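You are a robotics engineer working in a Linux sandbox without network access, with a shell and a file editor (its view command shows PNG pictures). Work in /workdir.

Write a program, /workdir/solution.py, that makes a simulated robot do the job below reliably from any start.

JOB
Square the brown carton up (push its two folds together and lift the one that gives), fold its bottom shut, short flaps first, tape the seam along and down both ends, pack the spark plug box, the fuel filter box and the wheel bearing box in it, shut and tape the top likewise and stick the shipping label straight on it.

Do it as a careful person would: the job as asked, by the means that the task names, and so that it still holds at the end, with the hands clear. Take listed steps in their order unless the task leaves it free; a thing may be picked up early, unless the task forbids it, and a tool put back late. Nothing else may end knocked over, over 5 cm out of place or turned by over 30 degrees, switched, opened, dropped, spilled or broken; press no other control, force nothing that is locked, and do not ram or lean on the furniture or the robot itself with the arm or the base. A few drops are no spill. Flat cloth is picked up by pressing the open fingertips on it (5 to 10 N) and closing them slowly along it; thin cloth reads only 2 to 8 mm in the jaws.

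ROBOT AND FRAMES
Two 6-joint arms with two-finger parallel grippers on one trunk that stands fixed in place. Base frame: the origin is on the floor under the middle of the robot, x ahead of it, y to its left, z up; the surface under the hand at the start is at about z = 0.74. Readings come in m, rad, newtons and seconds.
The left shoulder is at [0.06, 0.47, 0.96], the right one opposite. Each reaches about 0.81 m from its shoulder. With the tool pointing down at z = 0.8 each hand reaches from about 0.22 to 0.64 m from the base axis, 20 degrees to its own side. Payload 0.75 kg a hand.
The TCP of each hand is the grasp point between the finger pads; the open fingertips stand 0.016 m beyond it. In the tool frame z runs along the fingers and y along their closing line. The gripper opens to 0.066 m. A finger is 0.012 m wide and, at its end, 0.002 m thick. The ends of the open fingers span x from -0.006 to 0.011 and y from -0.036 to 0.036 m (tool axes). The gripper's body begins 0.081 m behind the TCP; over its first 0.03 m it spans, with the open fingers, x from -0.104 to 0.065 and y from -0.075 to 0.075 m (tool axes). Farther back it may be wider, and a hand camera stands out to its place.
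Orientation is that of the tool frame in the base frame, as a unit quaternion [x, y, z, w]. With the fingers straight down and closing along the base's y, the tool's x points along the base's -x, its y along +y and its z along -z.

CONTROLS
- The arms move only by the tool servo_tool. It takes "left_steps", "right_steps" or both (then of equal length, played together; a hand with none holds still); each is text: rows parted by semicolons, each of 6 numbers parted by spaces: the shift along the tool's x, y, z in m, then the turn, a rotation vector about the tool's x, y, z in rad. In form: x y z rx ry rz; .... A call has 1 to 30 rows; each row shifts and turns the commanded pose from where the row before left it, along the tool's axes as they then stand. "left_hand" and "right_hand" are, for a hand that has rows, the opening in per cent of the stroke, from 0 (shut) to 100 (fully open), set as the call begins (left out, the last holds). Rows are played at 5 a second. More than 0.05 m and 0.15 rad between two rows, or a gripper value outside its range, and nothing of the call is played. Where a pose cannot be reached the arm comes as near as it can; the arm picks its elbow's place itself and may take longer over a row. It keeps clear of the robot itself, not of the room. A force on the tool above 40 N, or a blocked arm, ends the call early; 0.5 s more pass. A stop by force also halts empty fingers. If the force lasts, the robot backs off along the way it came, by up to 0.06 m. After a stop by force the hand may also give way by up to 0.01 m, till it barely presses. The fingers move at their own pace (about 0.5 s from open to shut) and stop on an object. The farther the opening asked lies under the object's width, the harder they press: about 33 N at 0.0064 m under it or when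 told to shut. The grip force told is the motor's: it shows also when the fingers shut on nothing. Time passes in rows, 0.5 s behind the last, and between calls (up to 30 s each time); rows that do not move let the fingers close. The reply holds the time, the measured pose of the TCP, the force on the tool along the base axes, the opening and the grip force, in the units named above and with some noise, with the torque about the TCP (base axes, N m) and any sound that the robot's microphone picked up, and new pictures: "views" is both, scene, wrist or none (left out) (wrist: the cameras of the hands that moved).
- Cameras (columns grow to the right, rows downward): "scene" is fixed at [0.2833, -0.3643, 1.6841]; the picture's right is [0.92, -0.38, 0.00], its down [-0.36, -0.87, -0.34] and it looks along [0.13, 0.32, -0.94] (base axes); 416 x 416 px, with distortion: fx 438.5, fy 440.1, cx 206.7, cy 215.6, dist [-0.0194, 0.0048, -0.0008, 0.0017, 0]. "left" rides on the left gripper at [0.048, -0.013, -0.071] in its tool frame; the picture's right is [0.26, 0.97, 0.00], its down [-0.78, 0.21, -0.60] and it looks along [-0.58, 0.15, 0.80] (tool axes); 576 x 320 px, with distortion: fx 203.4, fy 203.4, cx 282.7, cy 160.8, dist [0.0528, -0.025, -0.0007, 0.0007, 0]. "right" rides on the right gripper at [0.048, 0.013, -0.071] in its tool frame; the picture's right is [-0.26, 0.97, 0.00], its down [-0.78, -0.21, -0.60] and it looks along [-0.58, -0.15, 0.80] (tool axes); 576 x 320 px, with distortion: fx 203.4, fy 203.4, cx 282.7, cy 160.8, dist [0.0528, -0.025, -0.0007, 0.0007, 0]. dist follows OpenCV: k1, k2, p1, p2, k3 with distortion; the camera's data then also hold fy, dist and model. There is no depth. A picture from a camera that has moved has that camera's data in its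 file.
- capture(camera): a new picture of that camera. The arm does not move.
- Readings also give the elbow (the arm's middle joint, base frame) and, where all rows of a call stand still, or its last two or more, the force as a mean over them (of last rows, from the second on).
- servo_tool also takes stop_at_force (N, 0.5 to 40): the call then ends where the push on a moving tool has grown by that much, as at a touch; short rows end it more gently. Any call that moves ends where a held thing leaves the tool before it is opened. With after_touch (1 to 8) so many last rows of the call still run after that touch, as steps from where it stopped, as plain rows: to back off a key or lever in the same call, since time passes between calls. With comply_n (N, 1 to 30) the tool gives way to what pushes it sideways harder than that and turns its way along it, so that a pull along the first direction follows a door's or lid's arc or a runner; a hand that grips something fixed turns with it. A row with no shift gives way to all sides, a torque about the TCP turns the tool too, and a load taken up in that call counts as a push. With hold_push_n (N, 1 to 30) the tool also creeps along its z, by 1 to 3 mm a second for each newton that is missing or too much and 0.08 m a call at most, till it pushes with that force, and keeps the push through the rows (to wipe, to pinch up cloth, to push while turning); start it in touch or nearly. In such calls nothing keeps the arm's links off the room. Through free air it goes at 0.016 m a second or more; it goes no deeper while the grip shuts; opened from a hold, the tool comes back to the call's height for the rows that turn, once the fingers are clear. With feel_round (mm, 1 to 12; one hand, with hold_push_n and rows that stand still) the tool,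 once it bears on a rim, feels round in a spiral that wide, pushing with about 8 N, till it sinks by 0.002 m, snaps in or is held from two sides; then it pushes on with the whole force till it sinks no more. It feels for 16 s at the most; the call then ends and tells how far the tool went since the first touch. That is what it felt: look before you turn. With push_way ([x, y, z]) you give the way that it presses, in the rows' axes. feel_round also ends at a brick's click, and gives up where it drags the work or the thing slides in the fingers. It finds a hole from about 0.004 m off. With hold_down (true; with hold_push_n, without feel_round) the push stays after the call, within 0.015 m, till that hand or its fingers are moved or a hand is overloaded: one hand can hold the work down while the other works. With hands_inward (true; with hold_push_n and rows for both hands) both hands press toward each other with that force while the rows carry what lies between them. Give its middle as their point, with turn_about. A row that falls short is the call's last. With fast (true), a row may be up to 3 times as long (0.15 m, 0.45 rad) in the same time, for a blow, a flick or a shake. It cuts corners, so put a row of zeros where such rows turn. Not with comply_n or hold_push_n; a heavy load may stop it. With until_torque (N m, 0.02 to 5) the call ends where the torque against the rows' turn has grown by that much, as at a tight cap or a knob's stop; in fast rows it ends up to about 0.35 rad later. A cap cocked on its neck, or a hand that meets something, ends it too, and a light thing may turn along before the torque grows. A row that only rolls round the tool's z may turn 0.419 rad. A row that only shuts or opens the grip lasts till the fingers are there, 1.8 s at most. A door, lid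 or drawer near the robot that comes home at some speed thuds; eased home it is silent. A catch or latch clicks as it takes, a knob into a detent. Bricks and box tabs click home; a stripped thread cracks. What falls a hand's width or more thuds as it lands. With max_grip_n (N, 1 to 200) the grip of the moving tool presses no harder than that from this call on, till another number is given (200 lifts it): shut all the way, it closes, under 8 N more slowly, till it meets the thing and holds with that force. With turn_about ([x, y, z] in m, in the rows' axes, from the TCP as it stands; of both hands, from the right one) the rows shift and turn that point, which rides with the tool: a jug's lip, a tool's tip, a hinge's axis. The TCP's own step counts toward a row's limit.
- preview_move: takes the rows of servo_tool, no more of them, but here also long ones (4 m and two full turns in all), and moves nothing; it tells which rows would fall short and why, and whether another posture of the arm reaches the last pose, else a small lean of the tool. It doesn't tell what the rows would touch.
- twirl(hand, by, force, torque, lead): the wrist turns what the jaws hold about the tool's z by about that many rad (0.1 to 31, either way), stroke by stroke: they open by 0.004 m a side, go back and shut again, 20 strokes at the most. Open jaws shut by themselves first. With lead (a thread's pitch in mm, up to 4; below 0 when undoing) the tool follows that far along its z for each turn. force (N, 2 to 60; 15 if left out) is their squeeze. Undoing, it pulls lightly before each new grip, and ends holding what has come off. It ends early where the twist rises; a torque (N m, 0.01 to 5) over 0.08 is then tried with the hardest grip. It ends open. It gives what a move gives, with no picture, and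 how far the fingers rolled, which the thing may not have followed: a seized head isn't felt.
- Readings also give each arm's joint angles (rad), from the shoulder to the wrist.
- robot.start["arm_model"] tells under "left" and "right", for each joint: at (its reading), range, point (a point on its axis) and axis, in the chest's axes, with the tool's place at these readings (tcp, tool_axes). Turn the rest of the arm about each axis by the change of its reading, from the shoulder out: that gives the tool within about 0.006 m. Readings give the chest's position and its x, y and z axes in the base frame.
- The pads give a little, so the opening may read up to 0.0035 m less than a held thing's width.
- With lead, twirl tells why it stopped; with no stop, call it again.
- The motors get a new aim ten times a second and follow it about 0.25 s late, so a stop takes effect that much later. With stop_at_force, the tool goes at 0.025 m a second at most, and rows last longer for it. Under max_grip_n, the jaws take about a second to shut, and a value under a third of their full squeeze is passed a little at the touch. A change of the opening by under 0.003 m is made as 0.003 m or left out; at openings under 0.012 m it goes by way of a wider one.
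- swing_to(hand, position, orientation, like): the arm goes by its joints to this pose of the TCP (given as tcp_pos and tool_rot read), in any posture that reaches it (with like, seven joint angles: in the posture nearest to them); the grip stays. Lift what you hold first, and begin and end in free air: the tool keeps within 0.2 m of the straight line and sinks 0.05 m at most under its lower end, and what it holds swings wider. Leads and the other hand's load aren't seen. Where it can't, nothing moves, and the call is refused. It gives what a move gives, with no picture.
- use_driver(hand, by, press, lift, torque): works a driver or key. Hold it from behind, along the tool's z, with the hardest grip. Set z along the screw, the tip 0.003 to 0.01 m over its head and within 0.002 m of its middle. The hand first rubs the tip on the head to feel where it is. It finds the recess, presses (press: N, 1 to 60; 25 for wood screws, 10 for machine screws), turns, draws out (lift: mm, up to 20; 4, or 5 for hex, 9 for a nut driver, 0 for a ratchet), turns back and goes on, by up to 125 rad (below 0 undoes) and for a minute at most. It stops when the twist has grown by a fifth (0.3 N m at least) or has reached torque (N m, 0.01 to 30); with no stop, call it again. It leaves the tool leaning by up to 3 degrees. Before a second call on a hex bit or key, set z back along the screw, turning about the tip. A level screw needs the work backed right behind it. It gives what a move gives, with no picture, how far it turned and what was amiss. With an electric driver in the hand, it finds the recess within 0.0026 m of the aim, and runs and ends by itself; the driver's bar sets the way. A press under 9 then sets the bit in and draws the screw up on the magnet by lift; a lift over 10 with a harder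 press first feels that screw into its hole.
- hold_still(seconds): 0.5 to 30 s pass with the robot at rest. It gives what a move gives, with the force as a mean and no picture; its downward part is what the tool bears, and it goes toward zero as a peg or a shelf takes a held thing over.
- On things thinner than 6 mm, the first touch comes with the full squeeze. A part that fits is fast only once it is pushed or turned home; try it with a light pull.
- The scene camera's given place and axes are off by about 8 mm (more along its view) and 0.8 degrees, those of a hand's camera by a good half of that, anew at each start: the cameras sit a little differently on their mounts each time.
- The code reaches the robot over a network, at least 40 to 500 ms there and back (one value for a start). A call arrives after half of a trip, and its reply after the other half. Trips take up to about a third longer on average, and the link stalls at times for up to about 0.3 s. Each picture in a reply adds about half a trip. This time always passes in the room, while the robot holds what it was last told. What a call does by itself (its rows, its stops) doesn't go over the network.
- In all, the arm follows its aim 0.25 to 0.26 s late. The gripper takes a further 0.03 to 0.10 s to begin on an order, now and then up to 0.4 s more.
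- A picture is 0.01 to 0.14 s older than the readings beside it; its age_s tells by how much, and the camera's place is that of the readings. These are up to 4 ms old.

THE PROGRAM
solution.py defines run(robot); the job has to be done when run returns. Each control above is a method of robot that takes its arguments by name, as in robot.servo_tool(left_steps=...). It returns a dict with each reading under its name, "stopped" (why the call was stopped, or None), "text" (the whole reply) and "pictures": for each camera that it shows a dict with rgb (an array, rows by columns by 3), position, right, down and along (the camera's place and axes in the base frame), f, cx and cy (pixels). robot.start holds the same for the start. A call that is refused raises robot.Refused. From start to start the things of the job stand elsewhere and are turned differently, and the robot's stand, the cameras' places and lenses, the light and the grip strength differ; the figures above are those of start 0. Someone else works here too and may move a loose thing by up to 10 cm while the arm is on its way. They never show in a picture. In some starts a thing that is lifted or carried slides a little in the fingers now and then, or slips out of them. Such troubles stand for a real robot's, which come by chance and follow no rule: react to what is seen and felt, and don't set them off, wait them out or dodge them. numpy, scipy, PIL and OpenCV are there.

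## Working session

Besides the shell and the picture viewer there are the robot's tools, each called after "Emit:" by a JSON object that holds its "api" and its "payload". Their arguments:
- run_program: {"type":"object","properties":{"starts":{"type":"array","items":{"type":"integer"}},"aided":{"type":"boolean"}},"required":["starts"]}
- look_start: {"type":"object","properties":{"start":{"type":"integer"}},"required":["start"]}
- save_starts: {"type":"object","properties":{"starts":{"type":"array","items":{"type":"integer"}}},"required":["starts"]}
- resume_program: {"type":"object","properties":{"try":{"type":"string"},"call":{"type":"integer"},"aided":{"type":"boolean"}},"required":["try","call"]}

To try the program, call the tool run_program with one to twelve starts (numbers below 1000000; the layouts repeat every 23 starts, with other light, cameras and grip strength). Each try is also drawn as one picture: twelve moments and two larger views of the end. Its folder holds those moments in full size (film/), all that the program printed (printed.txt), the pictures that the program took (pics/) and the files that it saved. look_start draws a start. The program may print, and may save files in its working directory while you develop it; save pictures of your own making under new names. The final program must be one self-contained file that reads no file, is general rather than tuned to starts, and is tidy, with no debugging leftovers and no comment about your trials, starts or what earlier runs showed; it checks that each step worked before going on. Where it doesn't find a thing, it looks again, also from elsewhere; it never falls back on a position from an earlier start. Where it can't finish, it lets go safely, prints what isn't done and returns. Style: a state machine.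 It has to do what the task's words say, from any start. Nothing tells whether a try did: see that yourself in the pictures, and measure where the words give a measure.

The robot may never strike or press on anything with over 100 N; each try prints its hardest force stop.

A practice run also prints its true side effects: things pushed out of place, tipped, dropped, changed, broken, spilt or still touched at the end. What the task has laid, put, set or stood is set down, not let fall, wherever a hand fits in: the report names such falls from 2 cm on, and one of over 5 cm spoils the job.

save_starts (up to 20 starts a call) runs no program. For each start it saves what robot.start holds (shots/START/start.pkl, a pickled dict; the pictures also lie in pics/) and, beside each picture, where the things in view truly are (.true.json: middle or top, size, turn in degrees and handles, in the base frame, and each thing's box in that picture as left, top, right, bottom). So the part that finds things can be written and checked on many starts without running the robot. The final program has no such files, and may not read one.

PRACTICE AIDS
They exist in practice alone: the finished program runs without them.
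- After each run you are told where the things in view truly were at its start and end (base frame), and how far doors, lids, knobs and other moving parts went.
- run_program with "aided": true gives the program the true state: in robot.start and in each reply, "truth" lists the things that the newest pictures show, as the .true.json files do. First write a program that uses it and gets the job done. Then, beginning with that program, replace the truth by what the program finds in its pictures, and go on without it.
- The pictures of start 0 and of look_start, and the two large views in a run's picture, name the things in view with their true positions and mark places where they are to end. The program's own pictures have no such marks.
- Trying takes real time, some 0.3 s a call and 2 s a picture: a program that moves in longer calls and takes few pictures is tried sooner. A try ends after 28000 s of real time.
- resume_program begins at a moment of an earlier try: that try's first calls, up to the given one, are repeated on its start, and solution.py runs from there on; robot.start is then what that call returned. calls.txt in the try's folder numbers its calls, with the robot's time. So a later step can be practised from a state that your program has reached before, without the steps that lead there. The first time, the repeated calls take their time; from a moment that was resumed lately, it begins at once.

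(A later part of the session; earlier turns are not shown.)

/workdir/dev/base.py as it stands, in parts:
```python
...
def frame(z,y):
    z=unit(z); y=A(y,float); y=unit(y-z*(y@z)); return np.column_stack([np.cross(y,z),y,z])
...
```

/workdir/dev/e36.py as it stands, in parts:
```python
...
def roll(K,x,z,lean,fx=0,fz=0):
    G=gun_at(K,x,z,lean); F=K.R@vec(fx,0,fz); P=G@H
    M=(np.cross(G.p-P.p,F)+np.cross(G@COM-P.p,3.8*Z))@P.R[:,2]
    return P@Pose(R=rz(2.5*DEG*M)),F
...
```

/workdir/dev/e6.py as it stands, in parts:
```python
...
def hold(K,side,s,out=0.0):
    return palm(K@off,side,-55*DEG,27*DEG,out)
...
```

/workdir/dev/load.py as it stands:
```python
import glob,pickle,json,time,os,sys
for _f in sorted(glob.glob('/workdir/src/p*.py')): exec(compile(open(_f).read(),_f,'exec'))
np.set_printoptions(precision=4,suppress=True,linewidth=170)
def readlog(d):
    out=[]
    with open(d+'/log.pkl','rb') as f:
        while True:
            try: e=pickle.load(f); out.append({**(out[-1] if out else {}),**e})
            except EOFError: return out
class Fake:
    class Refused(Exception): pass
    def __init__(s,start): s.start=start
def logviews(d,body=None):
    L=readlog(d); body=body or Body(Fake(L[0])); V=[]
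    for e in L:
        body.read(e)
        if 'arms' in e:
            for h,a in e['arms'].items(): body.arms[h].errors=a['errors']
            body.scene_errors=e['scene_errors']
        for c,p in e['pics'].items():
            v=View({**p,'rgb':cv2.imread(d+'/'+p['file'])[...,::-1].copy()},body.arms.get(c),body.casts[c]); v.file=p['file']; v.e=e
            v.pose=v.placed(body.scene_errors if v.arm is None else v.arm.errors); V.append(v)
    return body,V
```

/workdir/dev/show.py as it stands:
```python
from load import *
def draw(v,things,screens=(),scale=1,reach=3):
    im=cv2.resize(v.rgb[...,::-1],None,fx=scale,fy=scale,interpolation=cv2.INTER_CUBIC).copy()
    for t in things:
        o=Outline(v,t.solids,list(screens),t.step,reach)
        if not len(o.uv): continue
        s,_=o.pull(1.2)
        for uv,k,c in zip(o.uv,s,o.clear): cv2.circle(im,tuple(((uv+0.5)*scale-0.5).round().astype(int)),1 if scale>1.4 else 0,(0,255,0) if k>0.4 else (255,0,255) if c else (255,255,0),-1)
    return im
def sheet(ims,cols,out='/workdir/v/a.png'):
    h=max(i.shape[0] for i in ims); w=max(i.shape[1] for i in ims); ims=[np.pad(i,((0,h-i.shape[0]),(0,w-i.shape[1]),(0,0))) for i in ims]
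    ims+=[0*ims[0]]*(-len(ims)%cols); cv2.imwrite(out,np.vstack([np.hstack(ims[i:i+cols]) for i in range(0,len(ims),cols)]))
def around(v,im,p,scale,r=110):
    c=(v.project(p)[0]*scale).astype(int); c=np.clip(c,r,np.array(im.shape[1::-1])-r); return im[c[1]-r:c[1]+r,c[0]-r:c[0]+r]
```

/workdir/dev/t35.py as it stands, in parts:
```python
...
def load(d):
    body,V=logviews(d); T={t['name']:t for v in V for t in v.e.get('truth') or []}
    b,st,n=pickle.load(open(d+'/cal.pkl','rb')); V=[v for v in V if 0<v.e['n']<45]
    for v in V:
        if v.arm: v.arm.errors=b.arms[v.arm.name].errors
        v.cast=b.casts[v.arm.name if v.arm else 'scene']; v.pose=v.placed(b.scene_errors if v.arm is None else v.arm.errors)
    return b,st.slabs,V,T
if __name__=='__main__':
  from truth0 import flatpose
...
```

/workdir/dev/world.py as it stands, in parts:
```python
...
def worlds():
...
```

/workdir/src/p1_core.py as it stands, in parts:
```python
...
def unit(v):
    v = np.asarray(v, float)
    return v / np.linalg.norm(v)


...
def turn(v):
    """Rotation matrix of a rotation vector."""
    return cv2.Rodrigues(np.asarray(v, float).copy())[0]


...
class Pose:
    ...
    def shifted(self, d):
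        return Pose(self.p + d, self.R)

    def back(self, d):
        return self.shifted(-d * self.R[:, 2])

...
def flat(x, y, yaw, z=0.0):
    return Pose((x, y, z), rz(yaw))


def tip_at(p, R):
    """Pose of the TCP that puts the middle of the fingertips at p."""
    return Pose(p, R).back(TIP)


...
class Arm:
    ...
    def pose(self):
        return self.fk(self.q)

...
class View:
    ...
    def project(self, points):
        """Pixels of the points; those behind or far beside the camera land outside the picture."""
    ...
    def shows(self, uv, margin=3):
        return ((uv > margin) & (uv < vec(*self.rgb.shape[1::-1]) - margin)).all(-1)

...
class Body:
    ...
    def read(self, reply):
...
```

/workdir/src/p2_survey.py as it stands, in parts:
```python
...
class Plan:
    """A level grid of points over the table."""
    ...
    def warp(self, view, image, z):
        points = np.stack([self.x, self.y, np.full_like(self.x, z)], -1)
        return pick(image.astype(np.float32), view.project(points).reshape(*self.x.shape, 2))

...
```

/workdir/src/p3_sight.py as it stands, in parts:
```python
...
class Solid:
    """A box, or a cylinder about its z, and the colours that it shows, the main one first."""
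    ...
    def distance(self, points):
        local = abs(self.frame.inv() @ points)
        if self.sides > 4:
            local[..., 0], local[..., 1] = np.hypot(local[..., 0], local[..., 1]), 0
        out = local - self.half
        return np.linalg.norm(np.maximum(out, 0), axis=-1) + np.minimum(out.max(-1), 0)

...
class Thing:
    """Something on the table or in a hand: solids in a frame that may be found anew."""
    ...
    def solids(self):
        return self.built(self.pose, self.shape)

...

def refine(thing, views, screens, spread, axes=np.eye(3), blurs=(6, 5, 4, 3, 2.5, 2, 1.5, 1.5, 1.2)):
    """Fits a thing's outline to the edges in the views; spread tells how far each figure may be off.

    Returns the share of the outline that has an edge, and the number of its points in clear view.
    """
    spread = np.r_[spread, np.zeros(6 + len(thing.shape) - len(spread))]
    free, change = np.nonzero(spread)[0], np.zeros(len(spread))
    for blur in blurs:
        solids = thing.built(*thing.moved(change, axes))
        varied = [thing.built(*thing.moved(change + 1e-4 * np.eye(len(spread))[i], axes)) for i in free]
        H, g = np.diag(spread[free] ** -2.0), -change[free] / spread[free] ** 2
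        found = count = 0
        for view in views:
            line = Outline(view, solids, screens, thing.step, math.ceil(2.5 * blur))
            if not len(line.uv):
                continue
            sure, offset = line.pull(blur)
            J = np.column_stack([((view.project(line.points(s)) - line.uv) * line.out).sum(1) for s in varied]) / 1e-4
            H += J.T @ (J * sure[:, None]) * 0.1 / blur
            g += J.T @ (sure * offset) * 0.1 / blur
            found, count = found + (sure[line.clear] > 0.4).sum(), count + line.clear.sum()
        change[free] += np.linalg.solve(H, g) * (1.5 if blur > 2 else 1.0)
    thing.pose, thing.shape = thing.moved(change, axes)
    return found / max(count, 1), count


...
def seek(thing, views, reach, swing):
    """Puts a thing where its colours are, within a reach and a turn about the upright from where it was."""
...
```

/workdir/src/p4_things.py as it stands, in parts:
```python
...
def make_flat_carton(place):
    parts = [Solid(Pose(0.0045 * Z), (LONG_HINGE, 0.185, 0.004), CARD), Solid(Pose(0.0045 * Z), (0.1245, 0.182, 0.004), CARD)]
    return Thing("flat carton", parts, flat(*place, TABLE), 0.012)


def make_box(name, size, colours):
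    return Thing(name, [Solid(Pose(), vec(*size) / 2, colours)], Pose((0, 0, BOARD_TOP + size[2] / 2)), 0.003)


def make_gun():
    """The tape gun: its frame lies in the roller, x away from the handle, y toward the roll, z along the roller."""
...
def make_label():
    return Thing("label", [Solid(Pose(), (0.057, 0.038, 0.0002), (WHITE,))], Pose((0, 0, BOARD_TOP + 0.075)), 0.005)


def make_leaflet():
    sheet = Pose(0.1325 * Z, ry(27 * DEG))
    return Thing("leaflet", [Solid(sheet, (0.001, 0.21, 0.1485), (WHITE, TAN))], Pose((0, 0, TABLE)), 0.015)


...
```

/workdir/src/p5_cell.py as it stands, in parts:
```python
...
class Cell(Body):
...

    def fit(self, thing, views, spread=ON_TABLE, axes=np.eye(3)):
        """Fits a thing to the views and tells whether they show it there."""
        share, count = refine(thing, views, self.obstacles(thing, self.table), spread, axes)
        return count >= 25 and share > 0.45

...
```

```bash
cd /workdir && python3 - <<'E'
s=open('src/p4_things.py').read()
s=s.replace('''    sheet = Pose(0.1325 * Z, ry(27 * DEG))
    return Thing("leaflet", [Solid(sheet, (0.001, 0.21, 0.1485), (WHITE, TAN))], Pose((0, 0, TABLE)), 0.015)''','''    """The leaflet on its stand; its frame lies in its lower edge."""
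    sheet = Pose(R=ry(30 * DEG)) @ Pose(0.152 * Z)
    return Thing("leaflet", [Solid(sheet, (0.001, 0.21, 0.152), (WHITE, TAN))], Pose((0, 0, TABLE)), 0.015)''')
open('src/p4_things.py','w').write(s)
s=open('src/p3_sight.py').read()
s=s.replace("axes=np.eye(3), blurs=(6, 5, 4, 3, 2.5, 2, 1.5, 1.5, 1.2)):","axes=np.eye(3)):")
s=s.replace("    for blur in blurs:\n","    for blur in np.geomspace(max(6.0, 1000 * thing.step), 1.2, 11):\n")
open('src/p3_sight.py','w').write(s)
E
cat > dev/t36.py <<'E'
from t35 import *
for d in sorted(glob.glob('/workdir/runs/077_*')):
    b,slabs,V,T=load(d); t=make_leaflet(); t.pose.p[:2]=(0.68,0); U=[v for v in V if v.shows(v.project(t.pose.p+0.1*Z))[0]]
    seek(t,U,0.12,0.1); a=t.pose; q=refine(t,U,[],(0.02,0.02,0,0,0,0.1))
    print(d[-7:],a.p[:2].round(3),round(a.yaw/DEG),t.pose.p[:2].round(3),round(t.pose.yaw/DEG),'%.2f'%q[0])
E
cd dev && python3 t36.py
```

```text
_start0 [ 0.675 -0.018] 6 [ 0.674 -0.019] 6 0.97
start10 [0.7 0. ] 3 [0.698 0.001] 4 0.96
start15 [ 0.7   -0.041] 0 [ 0.692 -0.038] 0 0.95
start18 [ 0.649 -0.04 ] 4 [ 0.642 -0.036] 2 0.97
_start2 [ 0.697 -0.022] 0 [ 0.689 -0.018] -1 0.97
_start4 [ 0.665 -0.069] -1 [ 0.646 -0.068] 0 0.96
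_start6 [ 0.718 -0.043] -2 [ 0.697 -0.043] 1 0.94
_start7 [ 0.698 -0.072] 3 [ 0.695 -0.071] 3 0.92
_start8 [ 0.706 -0.089] -2 [ 0.696 -0.087] -3 1.00
_start9 [ 0.69  -0.078] 6 [ 0.686 -0.078] 6 0.93
```

```bash
cd /workdir && cat > src/p6_grips.py <<'E'


# ---------------------------------------------------------------- where the hands go; angles in degrees
# A function that takes a side (1 left, -1 right) gives the tool's pose and the force that it exerts there.

def sin(degrees):
    return math.sin(degrees * DEG)


def cos(degrees):
    return math.cos(degrees * DEG)


def slant(heading, tilt):
    """Fingers that point down and are tilted toward the heading."""
    return rz(heading * DEG) @ ry(-tilt * DEG) @ DOWN


def corner_at(point, R, x=0.004):
    """Tool pose that puts the fingertips at the point; x picks their far edge (-0.002), middle or camera edge (0.01)."""
    return Pose(point - R @ vec(x, 0, TIP), R)


def resting(point, R, normal=Z):
    """Tool pose whose fingertips rest on a surface at the point."""
    return corner_at(point + normal * (abs(normal @ R) @ (0.006, 0.001, 0)), R)


def fork(side, frame, y, z, tilt, force=0.0, down=0.0):
    """Open fingers that stand against a fold of the carton."""
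    pose = corner_at(vec(0, y, max(z, 0.012 * sin(tilt))), slant(-90 * side, tilt), -0.002)
    return frame @ pose, -side * force * frame.R[:, 1] - down * Z


def forks_on_folds(side, frame, crease, opening, rise, tilts, force, low=0.0):
    """The tube stands on a crease, is opened so far, and its long lower wall has risen so far from the table."""
    spread = 0.0025 * sin(opening / 2)
    if side > 0:
        return fork(1, frame, crease + 0.22 * cos(rise) + spread, 0.22 * sin(rise) + 0.001 - low, tilts[0], force,
                    4.0 * (rise < 1))
    return fork(-1, frame, crease - 0.148 * cos(opening - rise) - spread, 0.15 * sin(opening - rise) - 0.001 - low,
                tilts[1], force)


def palm(side, frame, lean, tilt=None, force=0.0, out=0.0):
    """Open fingers against a long wall. They come from above when the lean is 0, from the robot's side at -90."""
    normal, above = side * Y, ry(lean * DEG) @ Z
    if tilt is None:                  # fingertips grip the card only while they point no more than a little downward
        tilt = math.asin(min(sin(25), 0.2 / max(0.01, (frame.R @ above)[2]))) / DEG
    R = aim(-(normal * cos(tilt) + above * sin(tilt)), -above)
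    return frame @ tip_at(normal * (SIDE + 0.0015 + out + 0.002 * sin(tilt)), R), -force * frame.R @ normal


def splaying(side, K, angle, load=1.0):
    """Open fingers that bend a long flap outward."""
    radius, tilt = 0.058, 33
    way, normal = vec(0, side * sin(angle), cos(angle)), vec(0, -side * cos(angle), sin(angle))
    gap = SHEET + (FLAP - radius) * max(0.0, math.tan((tilt + 16 - angle) * DEG))
    point = vec(0, side * SIDE, LONG_HINGE) + radius * way + gap * normal
    return K @ corner_at(point, slant(-90 * side, tilt), 0.01), -load * 0.25 / radius * K.R @ normal


def folding_short(side, K, angle, load=1.0):
    """Shut fingers that fold a short flap inward: the left hand the far one."""
    radius = np.interp(angle, (30, 90, 146), (0.06, 0.05, 0.04))
    way, normal = vec(-side * sin(angle), 0, cos(angle)), vec(side * cos(angle), 0, sin(angle))
    gap = SHEET + (FLAP - radius) * math.tan(max(0, 19 - angle) * DEG) + 0.002 * abs(cos(angle)) + 0.003 * sin(angle)
    point = vec(side * END, 0, SHORT_HINGE) + radius * way + gap * normal
    return K @ corner_at(point, slant(-90 * side, 25)), -load * 0.22 / radius * K.R @ normal


def folding_long(side, K, angle, load=1.0, radius=0.057):
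    """Shut fingers that fold a long flap inward."""
    way, normal = vec(0, -side * sin(angle), cos(angle)), vec(0, side * cos(angle), sin(angle))
    R = slant(-78 - K.yaw / DEG, 45) if side > 0 else slant(57, 50)
    point = vec(0.03, side * SIDE, LONG_HINGE) + radius * way + SHEET * normal
    return K @ resting(point, R, normal), -load * 4.3 * K.R @ normal


def straddling(K, y=0.0, lift=0.0):
    """The right hand's open fingers across the seam, one on each long flap; the one on the left flap may be lifted."""
    R = slant(57, 50)
    across = unit(np.cross(R[:, 1] * np.sign(R[0, 1]), Z))
    return K @ resting(vec(0.03, y, LID + lift / 2), turn(-across * lift / STROKE) @ R)


def holding_side(K):
    """The right hand's open fingers on the right long flap, clear of the tape."""
    return K @ resting(vec(-0.02, -0.06, LID), slant(90, 50))


GUN_MASS, GUN_CENTRE = 0.38, vec(-0.115, 0.05, 0)
GUN_GRIP = tip_at(vec(-0.19, 0.033, -0.02), DOWN @ rz(math.pi))        # the tool's pose in the gun's frame
ROLLER = 0.012


def rolled(G, angle, lift=0.0):
    """The gun that lay at G, rolled up onto the rim of its roll."""
    rim = Pose((0, 0.113, -0.027))
    return (G @ rim @ Pose(R=rx(-angle * DEG)) @ rim.inv()).shifted(lift * Z)


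def gun_over(K, x, z, lean):
    """The gun with its roller across the seam, and its handle leaning from the upright toward the far end."""
    return K @ Pose((x, 0, z), ry(lean * DEG) @ np.column_stack([-Z, -X, Y]))


def taping(hold, K, x, z, lean, forward=0.0, up=0.0):
    """The tool's pose that puts the roller there while it exerts these forces; the wrist's roll gives under them."""
    G, force = gun_over(K, x, z, lean), K.R @ vec(forward, 0, up)
    tool = G @ hold.inv()
    twist = (np.cross(G.p - tool.p, force) + np.cross(G @ GUN_CENTRE - tool.p, 9.81 * GUN_MASS * Z)) @ tool.R[:, 2]
    return tool @ Pose(R=rz(2.5 * DEG * twist)), force


def pinching(B, height, heading, lean, along):
    """Fingers round the top of a box whose middle is at B."""
    return B @ Pose(R=rz(heading * DEG)) @ corner_at(vec(along, 0, height / 2 - 0.011), slant(0, lean))


def nipping(F, x, z, y=0.0):
    """Fingers above and below a label whose frame is F; its x points to its free end."""
    return F @ corner_at(vec(x, y, z), ry(22 * DEG) @ aim(X, Y))
E
cat > dev/t37.py <<'E'
from load import *
LA,RA=Arm('left'),Arm('right'); H=Pose((0,0,0.007))@GUN_GRIP; W=0.1255; T=0.0643
TAPE=[(-0.14,0.12,-38),(-W-0.012,0.01,-40),(-W,0.05,-40),(-0.106,T,-15),(0,T,-8),(0.06,T,0),(0.104,T,20),(0.1335,0.044,55),(0.13,0.038,72),(W,0.01,72),(W+0.025,0.01,37),(0.17,0.09,35)]
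def room(arm,P,w): return min(arm.room(p,w) for p in P)/DEG
def both(f,w=(1,1)): return [room(a,f(a.side),x) for a,x in zip((LA,RA),w)]
def tumble(K,before,after,lean,grasp=0):
    return lambda s:[palm(s,Pose((*K.p[:2],TABLE+before*cos(a)+after*sin(a)+0.015),K.R@ry(a*DEG))@Pose((grasp,0,0)),lean,None,0,o)[0] for a in range(0,91,15) for o in (0,0.02)]
F=dict(splay=lambda K:both(lambda s:[splaying(s,K,a)[0].shifted(z*Z) for a,z in ((-3,0.04),(-3,0),(25,0),(25,0.05),(60,0),(115,0))]),
 short=lambda K:both(lambda s:[folding_short(s,K,a)[0].shifted(z*Z) for a,z in ((-8,0.04),(-8,0),(45,0),(90,0),(156,0))]),
 pre=lambda K:both(lambda s:[folding_long(s,K,a,1,r)[0].shifted(z*Z) for a,r,z in ((-85,0.095,0.06),(-85,0.095,0),(-40,0.057,0),(0,0.057,0),(88,0.057,0))]),
 long=lambda K:both(lambda s:[folding_long(s,K,a)[0] for a in (5,45,90)]+([straddling(K),holding_side(K),holding_side(K).back(0.04)] if s<0 else [])),
 tape=lambda K:[room(LA,[gun_over(K,*k)@H for k in TAPE],-1)],
 steer=lambda K:both(lambda s:[palm(s,K.shifted(0.025*Z),*((0,35) if s>0 else (-20,50)),0,o)[0] for o in (0,0.025)],(-1,1)),
 steer2=lambda K:both(lambda s:[palm(s,K.shifted(0.025*Z),0,35,0,o)[0] for o in (0,0.025)],(-1,-1)))
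if __name__=='__main__':
 for x,y,h in [(x,y,h) for h in (0,13,25) for x,y in ((0.40,0.0),(0.40,0.02),(0.42,0.0),(0.42,0.02))]+[(x,y,h) for h in (35,42) for x,y in ((0.39,0.02),(0.405,0.0),(0.405,0.02),(0.425,0.015))]:
    o='%.3f %.3f %2d '%(x,y,h)
    for n,f in F.items(): o+=' %s %s'%(n,'/'.join(','.join('%d'%v for v in f(flat(x,y,h*DEG,z))) for z in (0.866,0.7923)))
    K=flat(x,y,h*DEG); o+=' tum '+'/'.join('%d,%d'%tuple(both(tumble(K,*k),(-1,-1))) for k in ((0.1135,0.126,-70),(0.126,0.1135,-20),(0.1135,0.055,-70,-0.03)))
    print(o.replace('-57','X'))
E
cd dev && python3 t37.py
```

```text
0.400 0.000  0  splay 40,40/31,31 short X,38/X,27 pre 28,5/21,0 long 28,4/21,-1 tape X/X steer 38,14/36,11 steer2 38,38/36,36 tum 34,34/20,20/27,27
0.400 0.020  0  splay 40,40/32,31 short X,39/X,29 pre 28,5/22,-1 long 28,5/22,-2 tape X/X steer 39,13/37,9 steer2 39,36/37,35 tum 33,33/18,21/28,26
0.420 0.000  0  splay 42,42/33,33 short X,39/X,30 pre 30,7/24,1 long 30,6/24,0 tape X/X steer 39,16/34,12 steer2 39,39/34,34 tum 32,32/19,19/25,25
0.420 0.020  0  splay 43,42/34,33 short X,38/X,31 pre 31,7/24,0 long 30,7/24,0 tape X/X steer 41,15/35,11 steer2 41,38/35,33 tum 33,31/17,18/26,24
0.400 0.000 13  splay 28,42/18,36 short X,42/17,33 pre 28,17/21,13 long 27,16/21,11 tape X/X steer 24,28/27,23 steer2 24,38/27,29 tum 37,26/29,8/32,20
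0.400 0.020 13  splay 28,39/19,35 short X,39/22,34 pre 28,17/22,12 long 28,16/22,11 tape X/X steer 26,27/29,22 steer2 26,36/29,28 tum 35,25/27,9/33,19
0.420 0.000 13  splay 30,38/20,34 short X,40/X,35 pre 30,19/23,15 long 30,18/23,13 tape X/X steer 25,30/27,25 steer2 25,35/27,27 tum 38,23/27,6/30,18
0.420 0.020 13  splay 30,35/21,32 short X,37/14,32 pre 30,19/24,14 long 30,18/24,13 tape X/X steer 27,29/29,24 steer2 27,34/29,25 tum 37,22/27,6/31,17
0.400 0.000 25  splay 19,34/7,28 short 23,41/25,35 pre 27,30/21,25 long 27,28/20,24 tape 17/8 steer 12,41/21,33 steer2 12,29/21,21 tum 36,15/34,-6/34,11
0.400 0.020 25  splay 19,29/7,26 short 32,38/28,33 pre 27,29/21,24 long 27,28/21,23 tape 18/9 steer 14,39/23,32 steer2 14,27/23,20 tum 34,15/32,-10/33,10
0.420 0.000 25  splay 20,27/9,25 short X,38/22,33 pre 29,32/23,27 long 29,31/22,26 tape 12/4 steer 13,38/21,31 steer2 13,26/21,18 tum 38,13/32,X/33,8
0.420 0.020 25  splay 20,16/9,23 short 20,35/25,30 pre 30,32/23,27 long 29,31/23,25 tape 13/5 steer 15,36/23,29 steer2 15,24/23,16 tum 36,11/33,X/34,6
0.390 0.020 35  splay 14,4/0,19 short 36,37/26,32 pre 26,34/20,27 long 26,28/20,22 tape 20/20 steer 8,34/22,27 steer2 8,19/22,12 tum 33,5/33,X/33,0
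0.405 0.000 35  splay 15,X/2,19 short 34,38/28,33 pre 25,33/21,26 long 27,28/20,22 tape 18/18 steer 6,34/19,26 steer2 6,16/19,11 tum 36,3/36,X/35,-1
0.405 0.020 35  splay 14,X/0,16 short 37,35/28,30 pre 27,31/21,25 long 27,25/21,20 tape 19/19 steer 8,32/21,25 steer2 8,15/21,9 tum 34,0/34,X/34,-4
0.425 0.015 35  splay 16,X/2,9 short 33,32/27,28 pre 29,28/23,22 long 29,22/23,16 tape 19/15 steer 7,29/19,22 steer2 7,10/19,4 tum 36,X/36,X/35,X
0.390 0.020 42  splay 15,X/2,11 short 34,35/23,30 pre 23,26/20,20 long 25,21/19,16 tape 19/22 steer 10,28/23,21 steer2 10,7/23,2 tum 33,X/33,X/33,X
0.405 0.000 42  splay 16,X/3,10 short 37,36/27,31 pre 22,24/19,19 long 26,20/20,16 tape 18/19 steer 8,27/20,21 steer2 8,4/20,0 tum 35,X/37,X/34,X
0.405 0.020 42  splay 15,X/1,X short 35,32/25,28 pre 25,22/21,17 long 27,16/21,13 tape 19/22 steer 8,25/21,19 steer2 8,0/21,-5 tum 34,X/34,X/34,X
0.425 0.015 42  splay 15,X/2,X short 36,30/28,26 pre 26,18/22,13 long 29,X/23,7 tape 17/21 steer 6,22/19,16 steer2 6,X/19,X tum 36,X/36,X/35,X
```

```bash
cd /workdir && cat > dev/mkworlds.py <<'E'
from t35 import *
out={}
for d in sorted(glob.glob('/workdir/runs/077_*'))+['/workdir/runs/007_start21']:
    if '007' in d: continue
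    b,slabs,V,T=load(d); w={}
    things=[make_box('red',(0.088,0.026,0.026),(RED,WHITE,UNCLEAR)),make_box('green',(0.07,0.036,0.034),(GREEN,WHITE,UNCLEAR,MAT)),make_box('blue',(0.048,0.048,0.024),(BLUE,WHITE,UNCLEAR)),make_label(),make_gun(),make_flat_carton(slabs[0].place),make_leaflet()]
    for t,s in zip(things,(2,2,2,2,1,0,3)):
        t.pose.p[:2]=slabs[s].place[:2] if s<3 else (0.68,0); U=[v for v in V if v.shows(v.project(t.pose.p+0.05*Z))[0]]
        if s: seek(t,U,0.2 if s<3 else 0.12,{1:math.pi,2:math.pi/2,3:0.1}[s])
        refine(t,U,[],(0.01,0.01,0,0,0,0.1)); w[t.name]=t.pose
    w['gb']=flat(*slabs[1].place,TABLE); w['sb']=flat(*slabs[2].place,TABLE)
    plan=Plan((0.15,-0.15),(0.4,0.2),0.004); m=sum(plan.warp(v,(v.colours==MAT)|(v.colours==TAN),TABLE) for v in V); n=sum(plan.warp(v,v.colours>0,TABLE) for v in V)
    e=[plan.xs[np.argmax(m[:,j]/(n[:,j]+1)>0.6)] for j in (5,40,80)]
    s=int(d.split('start')[1]); out[s]={k:(v.p,v.R) for k,v in w.items()}; print(s,'edge',np.round(e,3),'leaf',w['leaflet'].p[:2].round(3),'gun',w['tape gun'].p[:2].round(3),round(w['tape gun'].yaw/DEG),'gb',slabs[1].place.round(3),'sb',slabs[2].place.round(3))
pickle.dump(out,open('/workdir/dev/worlds.pkl','wb'))
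E
cd dev && python3 mkworlds.py && cat > t38.py <<'E'
from t37 import *
WD=pickle.load(open('/workdir/dev/worlds.pkl','rb')); gun=make_gun()
def leafgap(K):
    P=np.vstack([np.vstack([gun_over(K,*k)@gun.cloud,(gun_over(K,*k)@H)@HAND_BODY]) for k in TAPE[6:]]); o=[]
    for s,w in WD.items():
        l=make_leaflet(); l.pose=Pose(*w['leaflet']); o.append(l.solids[0].distance(P).min())
    return min(o)*1000
for x,y,h in ((0.40,0.02,28),(0.40,0.02,31),(0.40,0.02,34),(0.40,0.035,28),(0.40,0.035,31),(0.39,0.03,30),(0.41,0.03,32)):
    print(x,y,h,'leaf %.0f %.0f'%tuple(leafgap(flat(x,y,h*DEG,z)) for z in (0.866,0.7923)),*[n+' '+'/'.join(','.join('%d'%v for v in F[n](flat(x,y,h*DEG,z))) for z in (0.866,0.7923)) for n in ('splay','short','pre','long','tape')],
      'palm',[ [round(a.room(palm(a.side,flat(x,y,h*DEG,z),l)[0],-1)/DEG) for a in (LA,RA)] for z in (0.866,0.825) for l in (-20,0,20)])
K=flat(0.40,0.025,31*DEG,0.7923)
for a in (LA,RA):
    print([(a.ik(splaying(a.side,K,x)[0],1)/DEG).round() for x in (-3,60,115)])
    print([(a.ik(palm(a.side,K.shifted(0.04*Z),x)[0],-1)/DEG).round() for x in (-20,0,20)])
E
python3 t38.py
```

```text
0 edge [0.266 0.266 0.262] leaf [ 0.674 -0.019] gun [0.641 0.274] 0 gb [0.5   0.325 0.001] sb [ 0.462 -0.297  0.026]
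10 edge [0.266 0.266 0.262] leaf [0.698 0.001] gun [0.631 0.269] 2 gb [0.489 0.315 0.035] sb [ 0.496 -0.328 -0.023]
15 edge [0.266 0.266 0.27 ] leaf [ 0.692 -0.038] gun [0.685 0.322] 13 gb [0.537 0.339 0.223] sb [ 0.487 -0.275  0.061]
18 edge [0.218 0.218 0.218] leaf [ 0.642 -0.036] gun [0.65  0.299] 2 gb [0.507 0.343 0.036] sb [ 0.42  -0.284  0.042]
2 edge [0.266 0.266 0.266] leaf [ 0.689 -0.018] gun [0.696 0.288] 1 gb [0.554 0.335 0.015] sb [ 0.49  -0.284 -0.023]
4 edge [0.218 0.222 0.222] leaf [ 0.646 -0.068] gun [0.558 0.284] 2 gb [0.415 0.329 0.023] sb [ 0.426 -0.322  0.022]
6 edge [0.27 0.27 0.27] leaf [ 0.697 -0.043] gun [0.64  0.329] 5 gb [0.495 0.368 0.071] sb [ 0.492 -0.278  0.014]
7 edge [0.27  0.27  0.266] leaf [ 0.695 -0.071] gun [0.731 0.278] 1 gb [0.59  0.326 0.013] sb [ 0.467 -0.267  0.05 ]
8 edge [0.266 0.266 0.266] leaf [ 0.696 -0.087] gun [0.599 0.272] -4 gb [ 0.461  0.332 -0.067] sb [ 0.389 -0.365 -1.496]
9 edge [0.258 0.258 0.258] leaf [ 0.686 -0.078] gun [0.662 0.282] -7 gb [ 0.528  0.35  -0.123] sb [ 0.457 -0.276  0.037]
0.4 0.02 28 leaf 17 1 splay 17,23/5,24 short 35,37/29,32 pre 27,33/21,28 long 27,31/21,26 tape 21/13 palm [[42, 17], [42, 14], [41, 11], [33, 11], [33, 8], [33, 5]]
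0.4 0.02 31 leaf 37 9 splay 15,15/2,21 short 36,36/29,31 pre 27,36/21,29 long 27,30/21,24 tape 20/16 palm [[42, 14], [42, 11], [42, 7], [33, 9], [33, 5], [33, 2]]
0.4 0.02 34 leaf 52 27 splay 14,-57/0,18 short 37,36/28,31 pre 27,33/21,27 long 27,27/21,21 tape 20/18 palm [[41, 11], [42, 7], [42, 3], [33, 6], [33, 2], [33, -2]]
0.4 0.035 28 leaf 28 4 splay 17,13/5,22 short 37,34/29,30 pre 28,33/22,27 long 28,30/22,24 tape 21/13 palm [[40, 15], [41, 13], [41, 9], [33, 10], [33, 7], [33, 4]]
0.4 0.035 31 leaf 42 19 splay 15,-57/2,19 short 38,34/28,29 pre 28,34/22,28 long 27,28/22,22 tape 21/16 palm [[39, 13], [40, 9], [41, 6], [33, 7], [33, 4], [33, 0]]
0.39 0.03 30 leaf 44 15 splay 15,19/2,23 short 38,36/27,31 pre 26,34/21,28 long 26,31/20,25 tape 21/16 palm [[39, 16], [39, 13], [40, 10], [33, 10], [33, 7], [33, 4]]
0.41 0.03 32 leaf 38 16 splay 15,-57/2,17 short 36,33/29,28 pre 28,33/22,26 long 28,26/22,20 tape 20/15 palm [[41, 10], [42, 7], [42, 2], [33, 5], [33, 1], [33, -4]]
[array([ 50.,  16., 103.,  10.,  29., -16.]), array([ 48.,   7., 123.,  19.,  19., -27.]), array([ 48.,  14., 126.,  39.,  10., -48.])]
[array([ 49.,  35., 135.,  -6., -69., -19.]), array([ 46.,  35., 135., -14., -69.,   2.]), array([ 43.,  35., 134., -22., -68.,  24.])]
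[array([ 40.,  46.,  52.,  33.,  78., -86.]), array([ 32.,  45.,  58.,  34.,  78., -96.]), array([  32.,   49.,   62.,   35.,   72., -101.])]
[array([ 27.,  61.,  66., -99., -83.,  34.]), array([  27.,   64.,   59., -102.,  -87.,   57.]), array([  27.,   68.,   51., -104.,  -92.,   81.])]
```

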